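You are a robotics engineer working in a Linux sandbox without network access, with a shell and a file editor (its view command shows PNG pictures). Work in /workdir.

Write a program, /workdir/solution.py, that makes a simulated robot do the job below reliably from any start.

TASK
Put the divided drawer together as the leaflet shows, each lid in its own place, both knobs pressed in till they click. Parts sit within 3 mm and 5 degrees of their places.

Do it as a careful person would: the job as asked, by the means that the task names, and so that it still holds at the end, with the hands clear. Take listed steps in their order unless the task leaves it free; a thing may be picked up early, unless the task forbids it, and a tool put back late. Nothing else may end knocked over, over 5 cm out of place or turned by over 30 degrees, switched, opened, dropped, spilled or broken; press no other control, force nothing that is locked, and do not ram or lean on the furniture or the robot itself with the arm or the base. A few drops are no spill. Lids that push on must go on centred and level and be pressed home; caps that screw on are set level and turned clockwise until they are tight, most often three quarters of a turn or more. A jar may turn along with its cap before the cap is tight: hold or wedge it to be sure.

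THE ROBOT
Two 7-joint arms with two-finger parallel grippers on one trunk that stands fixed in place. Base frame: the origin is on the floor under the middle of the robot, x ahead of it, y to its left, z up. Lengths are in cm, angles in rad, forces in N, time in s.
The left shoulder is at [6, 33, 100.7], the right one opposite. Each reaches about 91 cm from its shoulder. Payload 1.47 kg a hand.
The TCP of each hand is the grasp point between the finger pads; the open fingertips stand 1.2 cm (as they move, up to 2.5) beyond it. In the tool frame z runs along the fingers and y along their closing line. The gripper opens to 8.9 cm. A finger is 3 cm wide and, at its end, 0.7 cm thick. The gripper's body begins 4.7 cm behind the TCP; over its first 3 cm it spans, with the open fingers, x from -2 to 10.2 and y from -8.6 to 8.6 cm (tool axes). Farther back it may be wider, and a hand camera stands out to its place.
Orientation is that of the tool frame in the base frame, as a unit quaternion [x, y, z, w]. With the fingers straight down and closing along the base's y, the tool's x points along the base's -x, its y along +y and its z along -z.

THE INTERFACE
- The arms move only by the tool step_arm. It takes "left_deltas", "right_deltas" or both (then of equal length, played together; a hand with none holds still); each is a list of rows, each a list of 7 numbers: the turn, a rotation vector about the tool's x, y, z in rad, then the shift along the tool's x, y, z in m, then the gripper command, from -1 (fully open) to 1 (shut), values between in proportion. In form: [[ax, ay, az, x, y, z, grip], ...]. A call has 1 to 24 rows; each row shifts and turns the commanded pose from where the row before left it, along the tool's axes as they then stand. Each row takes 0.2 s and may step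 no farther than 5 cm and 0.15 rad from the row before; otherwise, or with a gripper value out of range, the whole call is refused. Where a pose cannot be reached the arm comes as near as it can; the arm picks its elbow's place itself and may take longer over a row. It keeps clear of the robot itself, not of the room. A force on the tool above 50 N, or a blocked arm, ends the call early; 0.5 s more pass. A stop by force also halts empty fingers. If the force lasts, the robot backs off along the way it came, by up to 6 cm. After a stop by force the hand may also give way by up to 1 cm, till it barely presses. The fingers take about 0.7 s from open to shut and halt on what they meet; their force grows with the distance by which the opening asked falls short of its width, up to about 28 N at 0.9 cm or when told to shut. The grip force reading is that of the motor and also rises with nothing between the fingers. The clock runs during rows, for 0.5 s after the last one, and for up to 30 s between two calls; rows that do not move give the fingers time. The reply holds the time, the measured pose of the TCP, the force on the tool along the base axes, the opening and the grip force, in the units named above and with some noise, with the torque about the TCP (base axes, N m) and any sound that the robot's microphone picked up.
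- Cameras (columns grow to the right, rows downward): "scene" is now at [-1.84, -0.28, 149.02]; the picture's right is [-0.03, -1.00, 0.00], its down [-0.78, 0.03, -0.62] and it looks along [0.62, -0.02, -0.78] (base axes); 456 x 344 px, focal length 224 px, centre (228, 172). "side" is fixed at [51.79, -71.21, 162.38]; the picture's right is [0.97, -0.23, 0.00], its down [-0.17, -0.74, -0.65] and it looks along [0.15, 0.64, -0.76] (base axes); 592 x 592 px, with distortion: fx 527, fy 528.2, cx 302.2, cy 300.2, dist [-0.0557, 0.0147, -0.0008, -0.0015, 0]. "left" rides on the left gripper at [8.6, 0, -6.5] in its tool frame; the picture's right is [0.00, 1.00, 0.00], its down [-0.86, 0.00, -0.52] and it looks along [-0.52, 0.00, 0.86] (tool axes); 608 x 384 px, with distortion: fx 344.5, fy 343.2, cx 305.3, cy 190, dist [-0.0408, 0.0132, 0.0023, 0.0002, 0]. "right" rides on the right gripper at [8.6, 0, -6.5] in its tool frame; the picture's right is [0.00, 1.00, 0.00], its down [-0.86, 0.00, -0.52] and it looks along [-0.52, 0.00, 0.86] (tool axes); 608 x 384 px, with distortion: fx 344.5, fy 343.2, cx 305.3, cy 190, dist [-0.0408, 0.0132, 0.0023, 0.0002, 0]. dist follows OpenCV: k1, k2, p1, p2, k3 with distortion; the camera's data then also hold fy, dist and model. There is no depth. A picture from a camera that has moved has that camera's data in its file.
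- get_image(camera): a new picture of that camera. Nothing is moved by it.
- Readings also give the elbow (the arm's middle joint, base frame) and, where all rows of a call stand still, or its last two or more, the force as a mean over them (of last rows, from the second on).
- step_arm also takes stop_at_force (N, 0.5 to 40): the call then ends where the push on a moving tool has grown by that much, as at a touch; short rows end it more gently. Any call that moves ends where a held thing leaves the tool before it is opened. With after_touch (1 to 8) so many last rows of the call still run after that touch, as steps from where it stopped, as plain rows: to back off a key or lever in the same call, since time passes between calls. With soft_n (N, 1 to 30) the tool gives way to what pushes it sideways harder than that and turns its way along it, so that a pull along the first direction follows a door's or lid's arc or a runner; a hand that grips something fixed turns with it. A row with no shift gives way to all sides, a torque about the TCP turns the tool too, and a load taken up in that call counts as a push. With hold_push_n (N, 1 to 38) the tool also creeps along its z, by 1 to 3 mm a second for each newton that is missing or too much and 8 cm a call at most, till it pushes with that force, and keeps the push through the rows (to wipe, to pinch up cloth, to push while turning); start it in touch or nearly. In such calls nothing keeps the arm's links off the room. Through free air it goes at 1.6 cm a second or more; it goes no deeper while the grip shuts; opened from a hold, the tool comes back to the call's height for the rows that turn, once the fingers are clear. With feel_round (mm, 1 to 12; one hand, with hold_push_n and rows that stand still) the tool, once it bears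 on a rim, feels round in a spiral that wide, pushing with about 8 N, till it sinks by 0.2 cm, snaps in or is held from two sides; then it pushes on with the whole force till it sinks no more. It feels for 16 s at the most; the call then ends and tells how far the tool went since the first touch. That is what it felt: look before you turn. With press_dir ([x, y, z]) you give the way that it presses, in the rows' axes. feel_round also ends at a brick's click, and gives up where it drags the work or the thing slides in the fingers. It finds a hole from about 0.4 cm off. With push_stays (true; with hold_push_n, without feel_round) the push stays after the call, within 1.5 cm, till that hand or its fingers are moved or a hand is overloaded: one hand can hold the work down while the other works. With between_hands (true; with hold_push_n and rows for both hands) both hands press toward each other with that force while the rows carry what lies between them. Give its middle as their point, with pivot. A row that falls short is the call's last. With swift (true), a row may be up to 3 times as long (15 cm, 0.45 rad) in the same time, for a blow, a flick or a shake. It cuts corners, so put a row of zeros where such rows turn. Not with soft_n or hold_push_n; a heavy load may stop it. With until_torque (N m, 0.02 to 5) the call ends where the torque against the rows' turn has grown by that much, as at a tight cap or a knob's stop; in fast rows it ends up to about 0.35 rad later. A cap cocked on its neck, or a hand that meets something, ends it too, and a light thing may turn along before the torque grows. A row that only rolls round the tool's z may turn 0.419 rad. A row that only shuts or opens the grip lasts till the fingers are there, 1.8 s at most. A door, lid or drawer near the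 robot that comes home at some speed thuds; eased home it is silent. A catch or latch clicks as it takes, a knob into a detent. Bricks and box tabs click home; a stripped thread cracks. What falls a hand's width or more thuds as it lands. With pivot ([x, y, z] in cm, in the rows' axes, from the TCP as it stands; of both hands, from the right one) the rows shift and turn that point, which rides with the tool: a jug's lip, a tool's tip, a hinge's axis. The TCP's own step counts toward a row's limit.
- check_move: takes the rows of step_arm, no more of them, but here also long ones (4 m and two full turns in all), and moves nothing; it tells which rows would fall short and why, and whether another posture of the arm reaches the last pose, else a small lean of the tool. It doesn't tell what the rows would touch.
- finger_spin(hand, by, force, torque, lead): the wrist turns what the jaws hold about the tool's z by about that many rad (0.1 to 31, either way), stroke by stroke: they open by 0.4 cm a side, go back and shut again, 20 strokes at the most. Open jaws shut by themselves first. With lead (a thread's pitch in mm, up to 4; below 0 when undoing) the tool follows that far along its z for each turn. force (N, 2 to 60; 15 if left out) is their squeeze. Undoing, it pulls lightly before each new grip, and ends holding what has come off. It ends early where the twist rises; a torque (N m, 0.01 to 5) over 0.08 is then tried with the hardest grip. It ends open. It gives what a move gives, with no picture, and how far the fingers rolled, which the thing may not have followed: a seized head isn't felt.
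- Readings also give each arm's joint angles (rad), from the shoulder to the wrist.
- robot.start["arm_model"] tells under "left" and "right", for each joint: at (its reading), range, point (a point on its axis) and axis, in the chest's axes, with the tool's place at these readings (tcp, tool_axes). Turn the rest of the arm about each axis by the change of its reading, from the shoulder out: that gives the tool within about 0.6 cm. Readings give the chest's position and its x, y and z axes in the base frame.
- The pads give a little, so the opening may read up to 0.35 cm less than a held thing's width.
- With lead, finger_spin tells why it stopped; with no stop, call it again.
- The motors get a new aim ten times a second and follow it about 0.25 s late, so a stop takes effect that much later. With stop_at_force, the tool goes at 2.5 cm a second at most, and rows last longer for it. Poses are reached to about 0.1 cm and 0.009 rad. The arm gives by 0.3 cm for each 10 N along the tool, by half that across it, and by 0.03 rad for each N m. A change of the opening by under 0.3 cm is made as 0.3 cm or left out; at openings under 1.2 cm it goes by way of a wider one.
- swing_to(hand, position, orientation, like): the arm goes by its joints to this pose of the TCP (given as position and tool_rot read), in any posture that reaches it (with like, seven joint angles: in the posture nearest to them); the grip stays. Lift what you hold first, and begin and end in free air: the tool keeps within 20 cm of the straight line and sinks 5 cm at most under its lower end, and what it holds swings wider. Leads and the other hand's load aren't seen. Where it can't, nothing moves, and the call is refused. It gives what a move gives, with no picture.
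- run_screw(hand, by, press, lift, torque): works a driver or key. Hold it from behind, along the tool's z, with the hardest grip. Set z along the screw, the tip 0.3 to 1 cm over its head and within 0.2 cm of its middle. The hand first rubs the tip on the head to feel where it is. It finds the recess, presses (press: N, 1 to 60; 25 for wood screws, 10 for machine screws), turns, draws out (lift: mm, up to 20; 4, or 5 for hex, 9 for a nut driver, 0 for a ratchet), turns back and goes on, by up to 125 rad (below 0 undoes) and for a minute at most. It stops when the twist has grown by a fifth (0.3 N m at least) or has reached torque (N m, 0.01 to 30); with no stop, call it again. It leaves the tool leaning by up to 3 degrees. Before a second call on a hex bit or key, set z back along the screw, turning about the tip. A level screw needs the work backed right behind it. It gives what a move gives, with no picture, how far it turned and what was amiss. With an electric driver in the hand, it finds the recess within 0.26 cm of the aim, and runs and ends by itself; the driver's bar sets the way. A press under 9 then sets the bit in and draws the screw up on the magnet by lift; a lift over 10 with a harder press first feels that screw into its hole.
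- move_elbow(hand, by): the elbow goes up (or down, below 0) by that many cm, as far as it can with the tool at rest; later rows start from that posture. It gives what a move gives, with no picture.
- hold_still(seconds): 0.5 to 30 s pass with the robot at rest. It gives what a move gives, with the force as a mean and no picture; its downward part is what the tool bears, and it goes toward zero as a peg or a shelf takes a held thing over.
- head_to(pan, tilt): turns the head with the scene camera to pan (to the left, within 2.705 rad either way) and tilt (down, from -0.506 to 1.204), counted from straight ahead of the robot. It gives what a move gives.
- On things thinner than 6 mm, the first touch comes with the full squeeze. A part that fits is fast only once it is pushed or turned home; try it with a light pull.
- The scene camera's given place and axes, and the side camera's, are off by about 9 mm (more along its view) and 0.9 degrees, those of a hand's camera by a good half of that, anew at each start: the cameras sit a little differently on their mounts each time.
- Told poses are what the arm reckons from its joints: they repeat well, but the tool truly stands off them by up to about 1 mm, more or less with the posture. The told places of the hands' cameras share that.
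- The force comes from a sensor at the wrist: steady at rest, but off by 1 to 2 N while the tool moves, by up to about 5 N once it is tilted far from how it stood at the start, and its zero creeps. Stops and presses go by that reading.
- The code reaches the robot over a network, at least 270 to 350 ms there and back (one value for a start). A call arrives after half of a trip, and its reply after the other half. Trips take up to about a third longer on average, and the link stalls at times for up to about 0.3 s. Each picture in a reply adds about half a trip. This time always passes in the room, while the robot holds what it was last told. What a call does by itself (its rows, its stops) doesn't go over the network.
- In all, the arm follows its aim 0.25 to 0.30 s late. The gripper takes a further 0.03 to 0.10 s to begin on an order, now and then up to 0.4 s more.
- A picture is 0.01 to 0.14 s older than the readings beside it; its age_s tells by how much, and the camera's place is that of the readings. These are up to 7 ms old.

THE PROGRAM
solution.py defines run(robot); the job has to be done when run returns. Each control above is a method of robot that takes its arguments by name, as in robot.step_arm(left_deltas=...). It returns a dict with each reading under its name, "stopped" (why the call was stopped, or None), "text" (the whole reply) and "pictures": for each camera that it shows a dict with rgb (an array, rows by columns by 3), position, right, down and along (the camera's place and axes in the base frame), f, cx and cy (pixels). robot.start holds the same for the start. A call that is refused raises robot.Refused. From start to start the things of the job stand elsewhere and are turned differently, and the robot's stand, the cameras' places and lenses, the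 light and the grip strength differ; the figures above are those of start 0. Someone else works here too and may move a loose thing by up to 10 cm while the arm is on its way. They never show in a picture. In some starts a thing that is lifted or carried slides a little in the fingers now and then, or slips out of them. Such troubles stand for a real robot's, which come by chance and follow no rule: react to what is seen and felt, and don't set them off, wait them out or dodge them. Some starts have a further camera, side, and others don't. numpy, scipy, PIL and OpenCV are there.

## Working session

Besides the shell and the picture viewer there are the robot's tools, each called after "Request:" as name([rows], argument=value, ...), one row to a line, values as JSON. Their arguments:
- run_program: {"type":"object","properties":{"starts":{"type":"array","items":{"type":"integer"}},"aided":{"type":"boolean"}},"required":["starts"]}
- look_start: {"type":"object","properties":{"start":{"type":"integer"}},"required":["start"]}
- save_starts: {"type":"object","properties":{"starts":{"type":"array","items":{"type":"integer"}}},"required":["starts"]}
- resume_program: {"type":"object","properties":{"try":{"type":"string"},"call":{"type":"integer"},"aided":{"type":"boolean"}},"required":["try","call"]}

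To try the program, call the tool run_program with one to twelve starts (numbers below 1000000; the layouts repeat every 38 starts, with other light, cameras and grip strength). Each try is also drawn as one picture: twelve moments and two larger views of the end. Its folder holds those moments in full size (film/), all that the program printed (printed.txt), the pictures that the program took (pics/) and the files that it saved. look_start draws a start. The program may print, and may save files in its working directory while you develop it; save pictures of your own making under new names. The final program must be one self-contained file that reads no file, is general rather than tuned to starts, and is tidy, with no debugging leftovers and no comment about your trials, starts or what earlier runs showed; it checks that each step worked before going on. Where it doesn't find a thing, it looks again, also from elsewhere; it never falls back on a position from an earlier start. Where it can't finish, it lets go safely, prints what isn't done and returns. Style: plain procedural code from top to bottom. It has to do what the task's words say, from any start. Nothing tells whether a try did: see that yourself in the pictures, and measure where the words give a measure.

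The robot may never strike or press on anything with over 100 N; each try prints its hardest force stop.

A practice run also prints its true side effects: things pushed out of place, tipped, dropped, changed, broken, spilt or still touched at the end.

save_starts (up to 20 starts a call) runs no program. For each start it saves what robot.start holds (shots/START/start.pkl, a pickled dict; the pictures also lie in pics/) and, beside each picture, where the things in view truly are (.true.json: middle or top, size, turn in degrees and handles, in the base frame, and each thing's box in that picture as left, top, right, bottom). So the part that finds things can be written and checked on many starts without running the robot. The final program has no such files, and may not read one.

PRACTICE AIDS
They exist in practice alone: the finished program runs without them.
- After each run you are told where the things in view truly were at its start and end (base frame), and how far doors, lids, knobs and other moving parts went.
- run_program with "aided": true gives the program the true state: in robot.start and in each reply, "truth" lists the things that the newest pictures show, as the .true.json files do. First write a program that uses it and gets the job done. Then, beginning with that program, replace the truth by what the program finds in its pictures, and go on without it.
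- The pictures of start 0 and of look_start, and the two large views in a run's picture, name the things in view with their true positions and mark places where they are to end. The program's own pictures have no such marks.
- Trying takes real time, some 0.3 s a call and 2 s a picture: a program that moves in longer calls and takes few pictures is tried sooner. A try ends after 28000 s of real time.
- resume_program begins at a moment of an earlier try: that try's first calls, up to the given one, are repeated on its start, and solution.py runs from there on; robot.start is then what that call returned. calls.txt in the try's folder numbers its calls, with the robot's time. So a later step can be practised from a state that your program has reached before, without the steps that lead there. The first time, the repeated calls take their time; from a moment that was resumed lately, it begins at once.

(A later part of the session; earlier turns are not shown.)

Request:
run_program(starts=[106,92,76,110,81,84,96,89,98,85,95,112])

```text
start 106: the program ran to its end; ended at 2087 s after 1060 calls; force stops 0; side effects: none; picture: runs/024_start106/film.png
truly, at the start (base frame, cm): drawer bottom middle [60.6, 2.1, 74.5], turned -174.0 degrees; left drawer side middle [67.7, 18.5, 78.1], turned -90.0 degrees; right drawer side middle [70.7, -26.5, 78.1], turned -90.0 degrees; drawer back middle [67.0, 32.0, 77.6], turned 0.0 degrees; oak drawer front middle [67.0, 37.0, 78.1], turned 0.0 degrees; long divider middle [67.0, 27.5, 76.6], turned 0.0 degrees; long divider middle [67.0, 23.0, 76.6], turned 0.0 degrees; short divider middle [70.0, -31.0, 76.6], turned 0.0 degrees; short divider middle [70.0, -35.5, 76.6], turned 0.0 degrees; short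 divider middle [70.0, -40.0, 76.6], turned 0.0 degrees; short divider middle [70.0, -44.5, 76.6], turned 0.0 degrees; walnut lid middle [56.7, -34.8, 75.3], turned -61.0 degrees; maple lid middle [65.3, -18.1, 75.3], turned 164.0 degrees; cherry lid middle [75.1, -19.3, 75.3], turned 21.0 degrees; walnut knob middle [53.1, -17.9, 76.9], turned -90.0 degrees; walnut knob middle [53.1, -23.1, 76.9], turned -90.0 degrees
truly, at the end (base frame, cm): drawer bottom middle [59.9, 0.7, 74.5], turned 91.0 degrees; left drawer side middle [60.0, 14.0, 77.5], turned -89.0 degrees; right drawer side middle [60.3, -12.6, 77.5], turned -89.0 degrees; drawer back middle [67.5, 0.8, 78.0], turned -89.0 degrees; oak drawer front middle [50.9, 0.5, 77.5], turned -89.0 degrees; long divider middle [62.1, 0.8, 77.0], turned -89.0 degrees; long divider middle [56.9, 0.7, 77.0], turned -89.0 degrees; short divider middle [59.4, 8.5, 77.0], turned 1.0 degrees; short divider middle [59.4, 3.3, 77.0], turned 1.0 degrees; short divider middle [59.5, -1.9, 77.0], turned 1.0 degrees; short divider middle [59.5, -7.1, 77.0], turned 1.0 degrees; walnut lid middle [59.4, 5.9, 79.6], turned -89.0 degrees; maple lid middle [59.5, 0.7, 79.6], turned -179.0 degrees; cherry lid middle [59.6, -4.5, 79.6], turned 0.0 degrees; walnut knob middle [49.2, 5.7, 77.8], turned -89.0 degrees; walnut knob middle [49.3, -4.7, 77.8], turned -89.0 degrees
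The drawer is put together.

start 92: the program ran to its end; ended at 1963 s after 1014 calls; force stops 0; side effects: none; picture: runs/024_start92/film.png
truly, at the start (base frame, cm): drawer bottom middle [74.9, 14.1, 74.5], turned -103.0 degrees; left drawer side middle [72.7, 38.5, 78.1], turned -90.0 degrees; right drawer side middle [75.7, -6.5, 78.1], turned -90.0 degrees; drawer back middle [72.0, 52.0, 77.6], turned 0.0 degrees; oak drawer front middle [72.0, 57.0, 78.1], turned 0.0 degrees; long divider middle [72.0, 47.5, 76.6], turned 0.0 degrees; long divider middle [72.0, 43.0, 76.6], turned 0.0 degrees; short divider middle [75.0, -11.0, 76.6], turned 0.0 degrees; short divider middle [75.0, -15.5, 76.6], turned 0.0 degrees; short divider middle [75.0, -20.0, 76.6], turned 0.0 degrees; short divider middle [75.0, -24.5, 76.6], turned 0.0 degrees; walnut lid middle [64.7, -33.4, 75.3], turned 112.0 degrees; maple lid middle [78.6, -37.5, 75.3], turned 55.0 degrees; cherry lid middle [59.3, 28.0, 75.3], turned -178.0 degrees; walnut knob middle [58.1, 2.1, 76.9], turned -90.0 degrees; walnut knob middle [58.1, -3.1, 76.9], turned -90.0 degrees
truly, at the end (base frame, cm): drawer bottom middle [65.1, 20.4, 74.5], turned -89.0 degrees; left drawer side middle [65.0, 33.9, 77.5], turned -88.0 degrees; right drawer side middle [65.5, 7.1, 77.5], turned -90.0 degrees; drawer back middle [72.8, 20.9, 78.0], turned -88.0 degrees; oak drawer front middle [56.2, 20.4, 77.5], turned -89.0 degrees; long divider middle [67.2, 20.7, 77.0], turned -89.0 degrees; long divider middle [62.0, 20.5, 77.0], turned -89.0 degrees; short divider middle [64.4, 28.4, 77.0], turned 2.0 degrees; short divider middle [64.5, 23.2, 77.0], turned 2.0 degrees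; short divider middle [64.6, 18.0, 77.0], turned 2.0 degrees; short divider middle [64.7, 12.8, 77.0], turned 2.0 degrees; walnut lid middle [64.5, 25.8, 79.6], turned -178.0 degrees; maple lid middle [64.6, 20.6, 79.6], turned 91.0 degrees; cherry lid middle [64.7, 15.4, 79.6], turned -179.0 degrees; walnut knob middle [54.6, 15.1, 77.8], turned -89.0 degrees; walnut knob middle [54.4, 25.5, 77.8], turned -89.0 degrees
The drawer is put together.

start 76: the program ran to its end; ended at 1597 s after 754 calls; force stops 0; side effects: none; picture: runs/024_start76/film.png
truly, at the start (base frame, cm): drawer bottom middle [73.4, 10.9, 74.5], turned 27.0 degrees; left drawer side middle [72.7, 28.5, 78.1], turned -90.0 degrees; right drawer side middle [75.7, -16.5, 78.1], turned -90.0 degrees; drawer back middle [72.0, 42.0, 77.6], turned 0.0 degrees; oak drawer front middle [72.0, 47.0, 78.1], turned 0.0 degrees; long divider middle [72.0, 37.5, 76.6], turned 0.0 degrees; long divider middle [72.0, 33.0, 76.6], turned 0.0 degrees; short divider middle [75.0, -21.0, 76.6], turned 0.0 degrees; short divider middle [75.0, -25.5, 76.6], turned 0.0 degrees; short divider middle [75.0, -30.0, 76.6], turned 0.0 degrees; short divider middle [75.0, -34.5, 76.6], turned 0.0 degrees; walnut lid middle [58.2, -42.0, 75.3], turned 77.0 degrees; maple lid middle [61.2, -33.3, 75.3], turned 172.0 degrees; cherry lid middle [88.2, -10.6, 75.3], turned 14.0 degrees; walnut knob middle [58.1, -7.9, 76.9], turned -90.0 degrees; walnut knob middle [58.1, -13.1, 76.9], turned -90.0 degrees
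truly, at the end (base frame, cm): drawer bottom middle [64.7, 10.6, 74.5], turned 89.0 degrees; left drawer side middle [65.1, 23.9, 77.5], turned -91.0 degrees; right drawer side middle [64.8, -2.9, 77.5], turned -93.0 degrees; drawer back middle [72.4, 10.5, 78.0], turned -90.0 degrees; oak drawer front middle [55.7, 10.8, 77.5], turned -91.0 degrees; long divider middle [66.8, 10.5, 77.0], turned -91.0 degrees; long divider middle [61.6, 10.6, 77.0], turned -91.0 degrees; short divider middle [64.3, 18.4, 77.0], turned -1.0 degrees; short divider middle [64.2, 13.2, 77.0], turned -1.0 degrees; short divider middle [64.2, 8.0, 77.0], turned -1.0 degrees; short divider middle [64.1, 2.8, 77.0], turned -1.0 degrees; walnut lid middle [64.3, 15.7, 79.6], turned 89.0 degrees; maple lid middle [64.3, 10.6, 79.6], turned 179.0 degrees; cherry lid middle [64.2, 5.3, 79.6], turned -1.0 degrees; walnut knob middle [54.1, 16.0, 77.8], turned -91.0 degrees; walnut knob middle [54.0, 5.6, 77.8], turned -91.0 degrees
The drawer is put together.

start 110: the program ran to its end; ended at 742 s after 333 calls; force stops 0; side effects: none; picture: runs/024_start110/film.png
truly, at the start (base frame, cm): drawer bottom middle [60.6, 15.8, 74.5], turned -46.0 degrees; left drawer side middle [67.7, 38.5, 78.1], turned -90.0 degrees; right drawer side middle [70.7, -6.5, 78.1], turned -90.0 degrees; drawer back middle [67.0, 52.0, 77.6], turned 0.0 degrees; oak drawer front middle [67.0, 57.0, 78.1], turned 0.0 degrees; long divider middle [67.0, 47.5, 76.6], turned 0.0 degrees; long divider middle [67.0, 43.0, 76.6], turned 0.0 degrees; short divider middle [70.0, -11.0, 76.6], turned 0.0 degrees; short divider middle [70.0, -15.5, 76.6], turned 0.0 degrees; short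 divider middle [70.0, -20.0, 76.6], turned 0.0 degrees; short divider middle [70.0, -24.5, 76.6], turned 0.0 degrees; walnut lid middle [68.5, -36.5, 75.3], turned 89.0 degrees; maple lid middle [55.8, -24.7, 75.3], turned -96.0 degrees; cherry lid middle [53.3, -11.2, 75.3], turned -115.0 degrees; walnut knob middle [53.1, 2.1, 76.9], turned -90.0 degrees; walnut knob middle [53.1, -3.1, 76.9], turned -90.0 degrees
truly, at the end (base frame, cm): drawer bottom middle [59.4, 20.3, 74.5], turned -90.0 degrees; left drawer side middle [59.6, 33.6, 77.5], turned -89.0 degrees; right drawer side middle [59.7, 7.0, 77.5], turned -90.0 degrees; drawer back middle [67.0, 20.3, 78.0], turned -90.0 degrees; oak drawer front middle [50.4, 20.2, 77.5], turned -90.0 degrees; long divider middle [61.6, 20.4, 77.0], turned -90.0 degrees; long divider middle [56.4, 20.3, 77.0], turned -90.0 degrees; short divider middle [67.1, 4.1, 74.3], turned 1.0 degrees; short divider middle [70.0, -15.5, 76.6], turned 0.0 degrees; short divider middle [70.0, -20.0, 76.6], turned 0.0 degrees; short divider middle [70.0, -24.5, 76.6], turned 0.0 degrees; walnut lid middle [68.5, -36.5, 75.3], turned 89.0 degrees; maple lid middle [55.8, -24.7, 75.3], turned -96.0 degrees; cherry lid middle [53.3, -11.2, 75.3], turned -115.0 degrees; walnut knob middle [53.1, 2.1, 76.9], turned -90.0 degrees; walnut knob middle [53.1, -3.1, 76.9], turned -90.0 degrees
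Not finished: the short divider 1 is lost. Not in place: short divider 1, short divider 2, short divider 3, short divider 4, left knob, right knob, walnut lid, maple lid, cherry lid.

start 81: the program ran to its end; ended at 1604 s after 718 calls; force stops 0; side effects: drawer back on the floor; drawer front on the floor; picture: runs/024_start81/film.png
truly, at the start (base frame, cm): drawer bottom middle [71.1, 12.6, 74.5], turned 141.0 degrees; left drawer side middle [72.7, 33.5, 78.1], turned -90.0 degrees; right drawer side middle [75.7, -11.5, 78.1], turned -90.0 degrees; drawer back middle [72.0, 47.0, 77.6], turned 0.0 degrees; oak drawer front middle [72.0, 52.0, 78.1], turned 0.0 degrees; long divider middle [72.0, 42.5, 76.6], turned 0.0 degrees; long divider middle [72.0, 38.0, 76.6], turned 0.0 degrees; short divider middle [75.0, -16.0, 76.6], turned 0.0 degrees; short divider middle [75.0, -20.5, 76.6], turned 0.0 degrees; short divider middle [75.0, -25.0, 76.6], turned 0.0 degrees; short divider middle [75.0, -29.5, 76.6], turned 0.0 degrees; walnut lid middle [57.3, -24.6, 75.3], turned -66.0 degrees; maple lid middle [58.6, -36.1, 75.3], turned 59.0 degrees; cherry lid middle [59.5, -15.1, 75.3], turned 149.0 degrees; walnut knob middle [58.1, -2.9, 76.9], turned -90.0 degrees; walnut knob middle [58.1, -8.1, 76.9], turned -90.0 degrees
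truly, at the end (base frame, cm): drawer bottom middle [63.4, 15.6, 74.5], turned 90.0 degrees; left drawer side middle [63.4, 28.8, 77.5], turned -90.0 degrees; right drawer side middle [63.4, 2.3, 77.5], turned -90.0 degrees; drawer back middle [85.4, 50.1, 0.5], turned -27.0 degrees; oak drawer front middle [47.9, 23.2, 0.9], turned -119.0 degrees; long divider middle [65.3, 15.6, 77.0], turned -90.0 degrees; long divider middle [60.1, 15.6, 77.0], turned -90.0 degrees; short divider middle [62.7, 7.8, 77.0], turned 0.0 degrees; short divider middle [75.0, -20.5, 76.6], turned 0.0 degrees; short divider middle [75.0, -25.0, 76.6], turned 0.0 degrees; short divider middle [75.0, -29.5, 76.6], turned 0.0 degrees; walnut lid middle [57.3, -24.6, 75.3], turned -66.0 degrees; maple lid middle [58.6, -36.1, 75.3], turned 59.0 degrees; cherry lid middle [59.5, -15.1, 75.3], turned 149.0 degrees; walnut knob middle [58.1, -2.9, 76.9], turned -90.0 degrees; walnut knob middle [58.1, -8.1, 76.9], turned -90.0 degrees
Not finished: the drawer was not found. Not in place: short divider 1, short divider 2, short divider 3, short divider 4, left knob, right knob, walnut lid, maple lid, cherry lid.

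start 84: the program ran to its end; ended at 1643 s after 785 calls; force stops 0; side effects: none; picture: runs/024_start84/film.png
truly, at the start (base frame, cm): drawer bottom middle [65.0, 8.0, 74.5], turned -179.0 degrees; left drawer side middle [67.7, 18.5, 78.1], turned -90.0 degrees; right drawer side middle [70.7, -26.5, 78.1], turned -90.0 degrees; drawer back middle [67.0, 32.0, 77.6], turned 0.0 degrees; oak drawer front middle [67.0, 37.0, 78.1], turned 0.0 degrees; long divider middle [67.0, 27.5, 76.6], turned 0.0 degrees; long divider middle [67.0, 23.0, 76.6], turned 0.0 degrees; short divider middle [70.0, -31.0, 76.6], turned 0.0 degrees; short divider middle [70.0, -35.5, 76.6], turned 0.0 degrees; short divider middle [70.0, -40.0, 76.6], turned 0.0 degrees; short divider middle [70.0, -44.5, 76.6], turned 0.0 degrees; walnut lid middle [63.8, -6.1, 75.3], turned 38.0 degrees; maple lid middle [64.5, -54.8, 75.3], turned 81.0 degrees; cherry lid middle [55.2, -43.1, 75.3], turned 115.0 degrees; walnut knob middle [53.1, -17.9, 76.9], turned -90.0 degrees; walnut knob middle [53.1, -23.1, 76.9], turned -90.0 degrees
truly, at the end (base frame, cm): drawer bottom middle [60.0, 1.0, 74.5], turned 89.0 degrees; left drawer side middle [60.5, 14.2, 77.5], turned -91.0 degrees; right drawer side middle [60.1, -12.2, 77.5], turned -91.0 degrees; drawer back middle [67.6, 0.9, 78.0], turned -91.0 degrees; oak drawer front middle [51.1, 1.2, 77.5], turned -91.0 degrees; long divider middle [62.2, 0.9, 77.0], turned -91.0 degrees; long divider middle [57.0, 1.1, 77.0], turned -91.0 degrees; short divider middle [59.7, 8.8, 77.0], turned -1.0 degrees; short divider middle [59.6, 3.6, 77.0], turned -1.0 degrees; short divider middle [59.5, -1.6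, 77.0], turned -1.0 degrees; short divider middle [59.4, -6.8, 77.0], turned -1.0 degrees; walnut lid middle [59.7, 6.2, 79.6], turned -1.0 degrees; maple lid middle [59.6, 1.0, 79.6], turned 89.0 degrees; cherry lid middle [59.5, -4.2, 79.6], turned 89.0 degrees; walnut knob middle [49.5, 6.4, 77.8], turned -91.0 degrees; walnut knob middle [49.3, -4.0, 77.8], turned -91.0 degrees
The drawer is put together.

start 96: the program ran to its end; ended at 1438 s after 724 calls; force stops 0; side effects: none; picture: runs/024_start96/film.png
truly, at the start (base frame, cm): drawer bottom middle [41.6, 9.8, 74.5], turned 96.0 degrees; left drawer side middle [47.7, 28.5, 78.1], turned -90.0 degrees; right drawer side middle [50.7, -16.5, 78.1], turned -90.0 degrees; drawer back middle [47.0, 42.0, 77.6], turned 0.0 degrees; oak drawer front middle [47.0, 47.0, 78.1], turned 0.0 degrees; long divider middle [47.0, 37.5, 76.6], turned 0.0 degrees; long divider middle [47.0, 33.0, 76.6], turned 0.0 degrees; short divider middle [50.0, -21.0, 76.6], turned 0.0 degrees; short divider middle [50.0, -25.5, 76.6], turned 0.0 degrees; short divider middle [50.0, -30.0, 76.6], turned 0.0 degrees; short divider middle [50.0, -34.5, 76.6], turned 0.0 degrees; walnut lid middle [35.8, -38.1, 75.3], turned 59.0 degrees; maple lid middle [58.4, -44.8, 75.3], turned -165.0 degrees; cherry lid middle [56.1, -8.4, 75.3], turned 150.0 degrees; walnut knob middle [33.1, -7.9, 76.9], turned -90.0 degrees; walnut knob middle [33.1, -13.1, 76.9], turned -90.0 degrees
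truly, at the end (base frame, cm): drawer bottom middle [40.7, 10.7, 74.5], turned 90.0 degrees; left drawer side middle [40.9, 24.0, 77.5], turned -90.0 degrees; right drawer side middle [40.9, -2.6, 77.5], turned -90.0 degrees; drawer back middle [48.3, 10.7, 78.0], turned -90.0 degrees; oak drawer front middle [31.7, 10.6, 77.5], turned -90.0 degrees; long divider middle [42.8, 10.7, 77.0], turned -90.0 degrees; long divider middle [37.6, 10.7, 77.0], turned -90.0 degrees; short divider middle [40.2, 18.5, 77.0], turned 0.0 degrees; short divider middle [40.2, 13.3, 77.0], turned 0.0 degrees; short divider middle [40.2, 8.1, 77.0], turned 0.0 degrees; short divider middle [40.2, 2.9, 77.0], turned 0.0 degrees; walnut lid middle [40.2, 15.9, 79.6], turned -180.0 degrees; maple lid middle [40.2, 10.7, 79.6], turned -90.0 degrees; cherry lid middle [40.2, 5.5, 79.6], turned -180.0 degrees; walnut knob middle [30.0, 15.8, 77.8], turned -90.0 degrees; walnut knob middle [30.1, 5.4, 77.8], turned -90.0 degrees
The drawer is put together.

start 89: the program ran to its end; ended at 1430 s after 693 calls; force stops 0; side effects: none; picture: runs/024_start89/film.png
truly, at the start (base frame, cm): drawer bottom middle [76.3, 5.4, 74.5], turned -71.0 degrees; left drawer side middle [67.7, 28.5, 78.1], turned -90.0 degrees; right drawer side middle [70.7, -16.5, 78.1], turned -90.0 degrees; drawer back middle [67.0, 42.0, 77.6], turned 0.0 degrees; oak drawer front middle [67.0, 47.0, 78.1], turned 0.0 degrees; long divider middle [67.0, 37.5, 76.6], turned 0.0 degrees; long divider middle [67.0, 33.0, 76.6], turned 0.0 degrees; short divider middle [70.0, -21.0, 76.6], turned 0.0 degrees; short divider middle [70.0, -25.5, 76.6], turned 0.0 degrees; short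 divider middle [70.0, -30.0, 76.6], turned 0.0 degrees; short divider middle [70.0, -34.5, 76.6], turned 0.0 degrees; walnut lid middle [55.6, -31.8, 75.3], turned 154.0 degrees; maple lid middle [60.8, -43.0, 75.3], turned -98.0 degrees; cherry lid middle [59.3, 16.0, 75.3], turned -84.0 degrees; walnut knob middle [53.1, -7.9, 76.9], turned -90.0 degrees; walnut knob middle [53.1, -13.1, 76.9], turned -90.0 degrees
truly, at the end (base frame, cm): drawer bottom middle [60.5, 11.1, 74.5], turned -90.0 degrees; left drawer side middle [60.7, 24.4, 77.5], turned -90.0 degrees; right drawer side middle [60.8, -2.1, 77.5], turned -90.0 degrees; drawer back middle [68.1, 11.1, 78.0], turned -90.0 degrees; oak drawer front middle [51.6, 11.1, 77.5], turned -90.0 degrees; long divider middle [62.7, 11.1, 77.0], turned -90.0 degrees; long divider middle [57.5, 11.1, 77.0], turned -90.0 degrees; short divider middle [60.1, 18.9, 77.0], turned 0.0 degrees; short divider middle [60.1, 13.7, 77.0], turned 0.0 degrees; short divider middle [60.1, 8.5, 77.0], turned 0.0 degrees; short divider middle [60.1, 3.3, 77.0], turned 0.0 degrees; walnut lid middle [60.1, 16.3, 79.6], turned 180.0 degrees; maple lid middle [60.1, 11.1, 79.6], turned -90.0 degrees; cherry lid middle [60.1, 5.9, 79.6], turned -90.0 degrees; walnut knob middle [49.9, 16.3, 77.8], turned -90.0 degrees; walnut knob middle [49.9, 5.9, 77.8], turned -90.0 degrees
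The drawer is put together.

start 98: the program ran to its end; ended at 1418 s after 690 calls; force stops 0; side effects: none; picture: runs/024_start98/film.png
truly, at the start (base frame, cm): drawer bottom middle [80.3, 5.8, 74.5], turned -99.0 degrees; left drawer side middle [67.7, 28.5, 78.1], turned -90.0 degrees; right drawer side middle [70.7, -16.5, 78.1], turned -90.0 degrees; drawer back middle [67.0, 42.0, 77.6], turned 0.0 degrees; oak drawer front middle [67.0, 47.0, 78.1], turned 0.0 degrees; long divider middle [67.0, 37.5, 76.6], turned 0.0 degrees; long divider middle [67.0, 33.0, 76.6], turned 0.0 degrees; short divider middle [70.0, -21.0, 76.6], turned 0.0 degrees; short divider middle [70.0, -25.5, 76.6], turned 0.0 degrees; short divider middle [70.0, -30.0, 76.6], turned 0.0 degrees; short divider middle [70.0, -34.5, 76.6], turned 0.0 degrees; walnut lid middle [54.5, 6.3, 75.3], turned 65.0 degrees; maple lid middle [56.6, -22.8, 75.3], turned 65.0 degrees; cherry lid middle [63.9, 8.2, 75.3], turned 45.0 degrees; walnut knob middle [53.1, -7.9, 76.9], turned -90.0 degrees; walnut knob middle [53.1, -13.1, 76.9], turned -90.0 degrees
truly, at the end (base frame, cm): drawer bottom middle [58.7, 10.2, 74.5], turned -89.0 degrees; left drawer side middle [58.6, 23.6, 77.5], turned -89.0 degrees; right drawer side middle [59.2, -3.0, 77.5], turned -89.0 degrees; drawer back middle [66.2, 10.5, 78.0], turned -89.0 degrees; oak drawer front middle [49.7, 10.1, 77.5], turned -89.0 degrees; long divider middle [60.8, 10.4, 77.0], turned -89.0 degrees; long divider middle [55.6, 10.3, 77.0], turned -89.0 degrees; short divider middle [58.0, 18.1, 77.0], turned 1.0 degrees; short divider middle [58.1, 12.9, 77.0], turned 1.0 degrees; short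 divider middle [58.2, 7.7, 77.0], turned 1.0 degrees; short divider middle [58.4, 2.5, 77.0], turned 1.0 degrees; walnut lid middle [58.1, 15.5, 79.6], turned 1.0 degrees; maple lid middle [58.2, 10.4, 79.6], turned 91.0 degrees; cherry lid middle [58.3, 5.1, 79.6], turned 91.0 degrees; walnut knob middle [53.1, -7.9, 76.9], turned -90.0 degrees; walnut knob middle [48.2, 4.9, 77.8], turned -89.0 degrees
Not finished: the left knob is out of reach. Not in place: left knob.

start 85: the program ran to its end; ended at 1472 s after 697 calls; force stops 0; side effects: none; picture: runs/024_start85/film.png
truly, at the start (base frame, cm): drawer bottom middle [62.3, 8.3, 74.5], turned -164.0 degrees; left drawer side middle [62.7, 23.5, 78.1], turned -90.0 degrees; right drawer side middle [65.7, -21.5, 78.1], turned -90.0 degrees; drawer back middle [62.0, 37.0, 77.6], turned 0.0 degrees; oak drawer front middle [62.0, 42.0, 78.1], turned 0.0 degrees; long divider middle [62.0, 32.5, 76.6], turned 0.0 degrees; long divider middle [62.0, 28.0, 76.6], turned 0.0 degrees; short divider middle [65.0, -26.0, 76.6], turned 0.0 degrees; short divider middle [65.0, -30.5, 76.6], turned 0.0 degrees; short divider middle [65.0, -35.0, 76.6], turned 0.0 degrees; short divider middle [65.0, -39.5, 76.6], turned 0.0 degrees; walnut lid middle [50.4, -41.9, 75.3], turned -124.0 degrees; maple lid middle [70.3, -13.3, 75.3], turned 76.0 degrees; cherry lid middle [60.1, -48.7, 75.3], turned 18.0 degrees; walnut knob middle [48.1, -12.9, 76.9], turned -90.0 degrees; walnut knob middle [48.1, -18.1, 76.9], turned -90.0 degrees
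truly, at the end (base frame, cm): drawer bottom middle [54.6, 5.2, 74.5], turned 94.0 degrees; left drawer side middle [54.0, 18.5, 77.5], turned -86.0 degrees; right drawer side middle [55.9, -8.0, 77.5], turned -87.0 degrees; drawer back middle [62.3, 5.7, 78.0], turned -86.0 degrees; oak drawer front middle [45.7, 4.7, 77.5], turned -86.0 degrees; long divider middle [56.9, 5.4, 77.0], turned -86.0 degrees; long divider middle [51.7, 5.0, 77.0], turned -86.0 degrees; short divider middle [53.7, 13.0, 77.0], turned 4.0 degrees; short divider middle [54.1, 7.8, 77.0], turned 4.0 degrees; short divider middle [54.4, 2.6, 77.0], turned 4.0 degrees; short divider middle [54.8, -2.6, 77.0], turned 4.0 degrees; walnut lid middle [53.9, 10.5, 79.6], turned -86.0 degrees; maple lid middle [54.3, 5.2, 79.6], turned 94.0 degrees; cherry lid middle [54.7, 0.0, 79.6], turned 4.0 degrees; walnut knob middle [48.1, -12.9, 76.9], turned -90.0 degrees; walnut knob middle [44.4, -0.6, 77.8], turned -86.0 degrees
Not finished: the left knob is out of reach. Not in place: left knob.

start 95: the program ran to its end; ended at 186 s after 89 calls; force stops 0; side effects: none; picture: runs/024_start95/film.png
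truly, at the start (base frame, cm): drawer bottom middle [75.2, 1.8, 74.5], turned -172.0 degrees; left drawer side middle [72.7, 23.5, 78.1], turned -90.0 degrees; right drawer side middle [75.7, -21.5, 78.1], turned -90.0 degrees; drawer back middle [72.0, 37.0, 77.6], turned 0.0 degrees; oak drawer front middle [72.0, 42.0, 78.1], turned 0.0 degrees; long divider middle [72.0, 32.5, 76.6], turned 0.0 degrees; long divider middle [72.0, 28.0, 76.6], turned 0.0 degrees; short divider middle [75.0, -26.0, 76.6], turned 0.0 degrees; short divider middle [75.0, -30.5, 76.6], turned 0.0 degrees; short divider middle [75.0, -35.0, 76.6], turned 0.0 degrees; short divider middle [75.0, -39.5, 76.6], turned 0.0 degrees; walnut lid middle [69.8, -12.8, 75.3], turned -107.0 degrees; maple lid middle [58.5, -27.1, 75.3], turned -8.0 degrees; cherry lid middle [71.4, -51.4, 75.3], turned -112.0 degrees; walnut knob middle [58.1, -12.9, 76.9], turned -90.0 degrees; walnut knob middle [58.1, -18.1, 76.9], turned -90.0 degrees
truly, at the end (base frame, cm): drawer bottom middle [75.2, 1.8, 74.5], turned -172.0 degrees; left drawer side middle [72.7, 23.5, 78.1], turned -90.0 degrees; right drawer side middle [75.7, -21.5, 78.1], turned -90.0 degrees; drawer back middle [72.0, 37.0, 77.6], turned 0.0 degrees; oak drawer front middle [72.0, 42.0, 78.1], turned 0.0 degrees; long divider middle [72.0, 32.5, 76.6], turned 0.0 degrees; long divider middle [72.0, 28.0, 76.6], turned 0.0 degrees; short divider middle [75.0, -26.0, 76.6], turned 0.0 degrees; short divider middle [75.0, -30.5, 76.6], turned 0.0 degrees; short divider middle [75.0, -35.0, 76.6], turned 0.0 degrees; short divider middle [75.0, -39.5, 76.6], turned 0.0 degrees; walnut lid middle [69.8, -12.8, 75.3], turned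 -107.0 degrees; maple lid middle [58.5, -27.1, 75.3], turned -8.0 degrees; cherry lid middle [71.4, -51.4, 75.3], turned -112.0 degrees; walnut knob middle [58.1, -12.9, 76.9], turned -90.0 degrees; walnut knob middle [58.1, -18.1, 76.9], turned -90.0 degrees
Not finished: the left rack was not found. Not in place: left side, long divider 1, long divider 2, back, front.

start 112: the program ran to its end; ended at 351 s after 179 calls; force stops 0; side effects: none; picture: runs/024_start112/film.png
truly, at the start (base frame, cm): drawer bottom middle [69.3, 8.1, 74.5], turned -58.0 degrees; left drawer side middle [72.7, 33.5, 78.1], turned -90.0 degrees; right drawer side middle [75.7, -11.5, 78.1], turned -90.0 degrees; drawer back middle [72.0, 47.0, 77.6], turned 0.0 degrees; oak drawer front middle [72.0, 52.0, 78.1], turned 0.0 degrees; long divider middle [72.0, 42.5, 76.6], turned 0.0 degrees; long divider middle [72.0, 38.0, 76.6], turned 0.0 degrees; short divider middle [75.0, -16.0, 76.6], turned 0.0 degrees; short divider middle [75.0, -20.5, 76.6], turned 0.0 degrees; short divider middle [75.0, -25.0, 76.6], turned 0.0 degrees; short divider middle [75.0, -29.5, 76.6], turned 0.0 degrees; walnut lid middle [59.6, -20.2, 75.3], turned -133.0 degrees; maple lid middle [84.2, -38.5, 75.3], turned 133.0 degrees; cherry lid middle [60.2, -32.3, 75.3], turned -169.0 degrees; walnut knob middle [58.1, -2.9, 76.9], turned -90.0 degrees; walnut knob middle [58.1, -8.1, 76.9], turned -90.0 degrees
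truly, at the end (base frame, cm): drawer bottom middle [69.3, 8.1, 74.5], turned -58.0 degrees; left drawer side middle [72.7, 33.5, 78.1], turned -90.0 degrees; right drawer side middle [75.7, -11.5, 78.1], turned -90.0 degrees; drawer back middle [72.0, 47.0, 77.6], turned 0.0 degrees; oak drawer front middle [72.0, 52.0, 78.1], turned 0.0 degrees; long divider middle [72.0, 42.5, 76.6], turned 0.0 degrees; long divider middle [72.0, 38.0, 76.6], turned 0.0 degrees; short divider middle [75.0, -16.0, 76.6], turned 0.0 degrees; short divider middle [75.0, -20.5, 76.6], turned 0.0 degrees; short divider middle [75.0, -25.0, 76.6], turned 0.0 degrees; short divider middle [75.0, -29.5, 76.6], turned 0.0 degrees; walnut lid middle [59.6, -20.2, 75.3], turned -133.0 degrees; maple lid middle [84.2, -38.5, 75.3], turned 133.0 degrees; cherry lid middle [60.2, -32.3, 75.3], turned -169.0 degrees; walnut knob middle [58.1, -2.9, 76.9], turned -90.0 degrees; walnut knob middle [58.1, -8.1, 76.9], turned -90.0 degrees
Not finished: the right rack was not found. Not in place: left side, long divider 1, long divider 2, back, front, right side, short divider 1, short divider 2, short divider 3, short divider 4.
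```

```bash
cd /workdir && ls && wc -l src/*.py && cat dev/l.sh dev/build.sh dev/hook.py dev/r0.py
```

```text
dev
pics
runs
shots
solution.py
src
start0
v
  139 src/10_geometry.py
  160 src/20_models.py
  303 src/30_vision.py
  264 src/40_arms.py
  209 src/50_survey.py
  337 src/60_handling.py
  352 src/70_assembly.py
  101 src/90_run.py
 1865 total
#!/bin/bash
# dev/l.sh RUN [from-pattern]
f=$(ls -d /workdir/runs/$1* | head -1)/log.txt
sed -n "/${2:-.}/,\$p" $f | grep -v "spot\|cal \|as much as was asked" | sed 's/  */ /g; s/\[ /[/g' | cut -c1-170
#!/bin/bash
# dev/build.sh tail.py  -> solution.py with dev hooks
cd /workdir; cat src/*.py dev/hook.py "$@" > solution.py; python3 -c "import ast;ast.parse(open('solution.py').read())"
# ---- development hooks (not part of the final program)
import pickle, time, os
np.set_printoptions(precision=3, suppress=True, linewidth=200)
def tw(T):
    t = to_twist(T); return np.r_[t[:3], np.degrees(t[3:])]
DEV = dict(calls=0, t0=time.process_time())
def note(*a):
    print(f"[{DEV['calls']}]", *[round(float(x), 3) if isinstance(x, (float, np.floating)) else np.array(x) if isinstance(x, list) else x for x in a], file=DEV.get('out') or open('log.txt', 'a'))
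class Counting:
    def __init__(s, r): s._r = r; s.start = r.start; s.Refused = r.Refused
    def __getattr__(s, n):
        f = getattr(s._r, n)
        def g(**k):
            DEV['calls'] += 1
            r = f(**k)
            if r.get('stopped'): note('STOP', n, r['stopped'][:150])
            t = r.get('text', '')
            for h in HANDS:
                if (h + '_deltas' in k or k.get('hand') == h) and h + '_elbow' in r:
                    print(DEV['calls'], n, h, np.round(r[h + '_position']), np.round(r[h + '_joint angles'], 2), np.round(r[h + '_elbow']), file=open('joints.txt', 'a'))
            for l in t.split('\n'):
                if 'out of reach' in l or 'sound' in l.lower() or 'click' in l.lower() or 'thud' in l.lower() or 'heard' in l.lower(): note('SOUND', l[:200])
            return r
        return g
def things_state():
    return {n: (t['T'].copy(), t['parent']['name'] if isinstance(t['parent'], dict) else t['parent']) for n, t in job.things.items()}
_look = look
def dump_view(v):
    pickle.dump(dict(hand=v['hand'], told=v['told'], hands=v['hands'], mount=v['mount']['T'], error=v['error']['T'], opening=v['opening'], things=things_state()), open(f"view{v['n']:03d}.pkl", 'wb'))
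def look(hand):
    v = _look(hand); v['n'] = DEV['calls']; v['opening'] = opening(hand)
    dump_view(v)
    return v
_refine = refine
def refine(views, *a, **k):
    r = _refine(views, *a, **k)
    for v in views:
        if 'n' in v: dump_view(v)
    return r
def checkpoint(name):
    d = {k: v for k, v in job.__dict__.items() if k not in ('robot', 'reading', 'models', 'grippers')}
    pickle.dump((DEV['calls'], d), open(f'ck_{name}.pkl', 'wb')); note('CHECKPOINT', name, 'cpu', time.process_time() - DEV['t0'], 'robot time', job.reading['time_s'])
def restore(robot, path):
    begin(robot)
    n, d = pickle.load(open(path, 'rb')); job.__dict__.update(d); DEV['calls'] = n
    for t in job.things.values():
        if 'rack' not in t['name']: t['model'] = model_for(t['name'])
def show(*names):
    for n, t in job.things.items():
        if not names or n in names: note('   ', n, tw(place(t)), round(t.get('support', -1), 2))

_begin = begin
def begin(robot):
    _begin(robot if isinstance(robot, Counting) or not hasattr(robot, 'step_arm') else Counting(robot))
```

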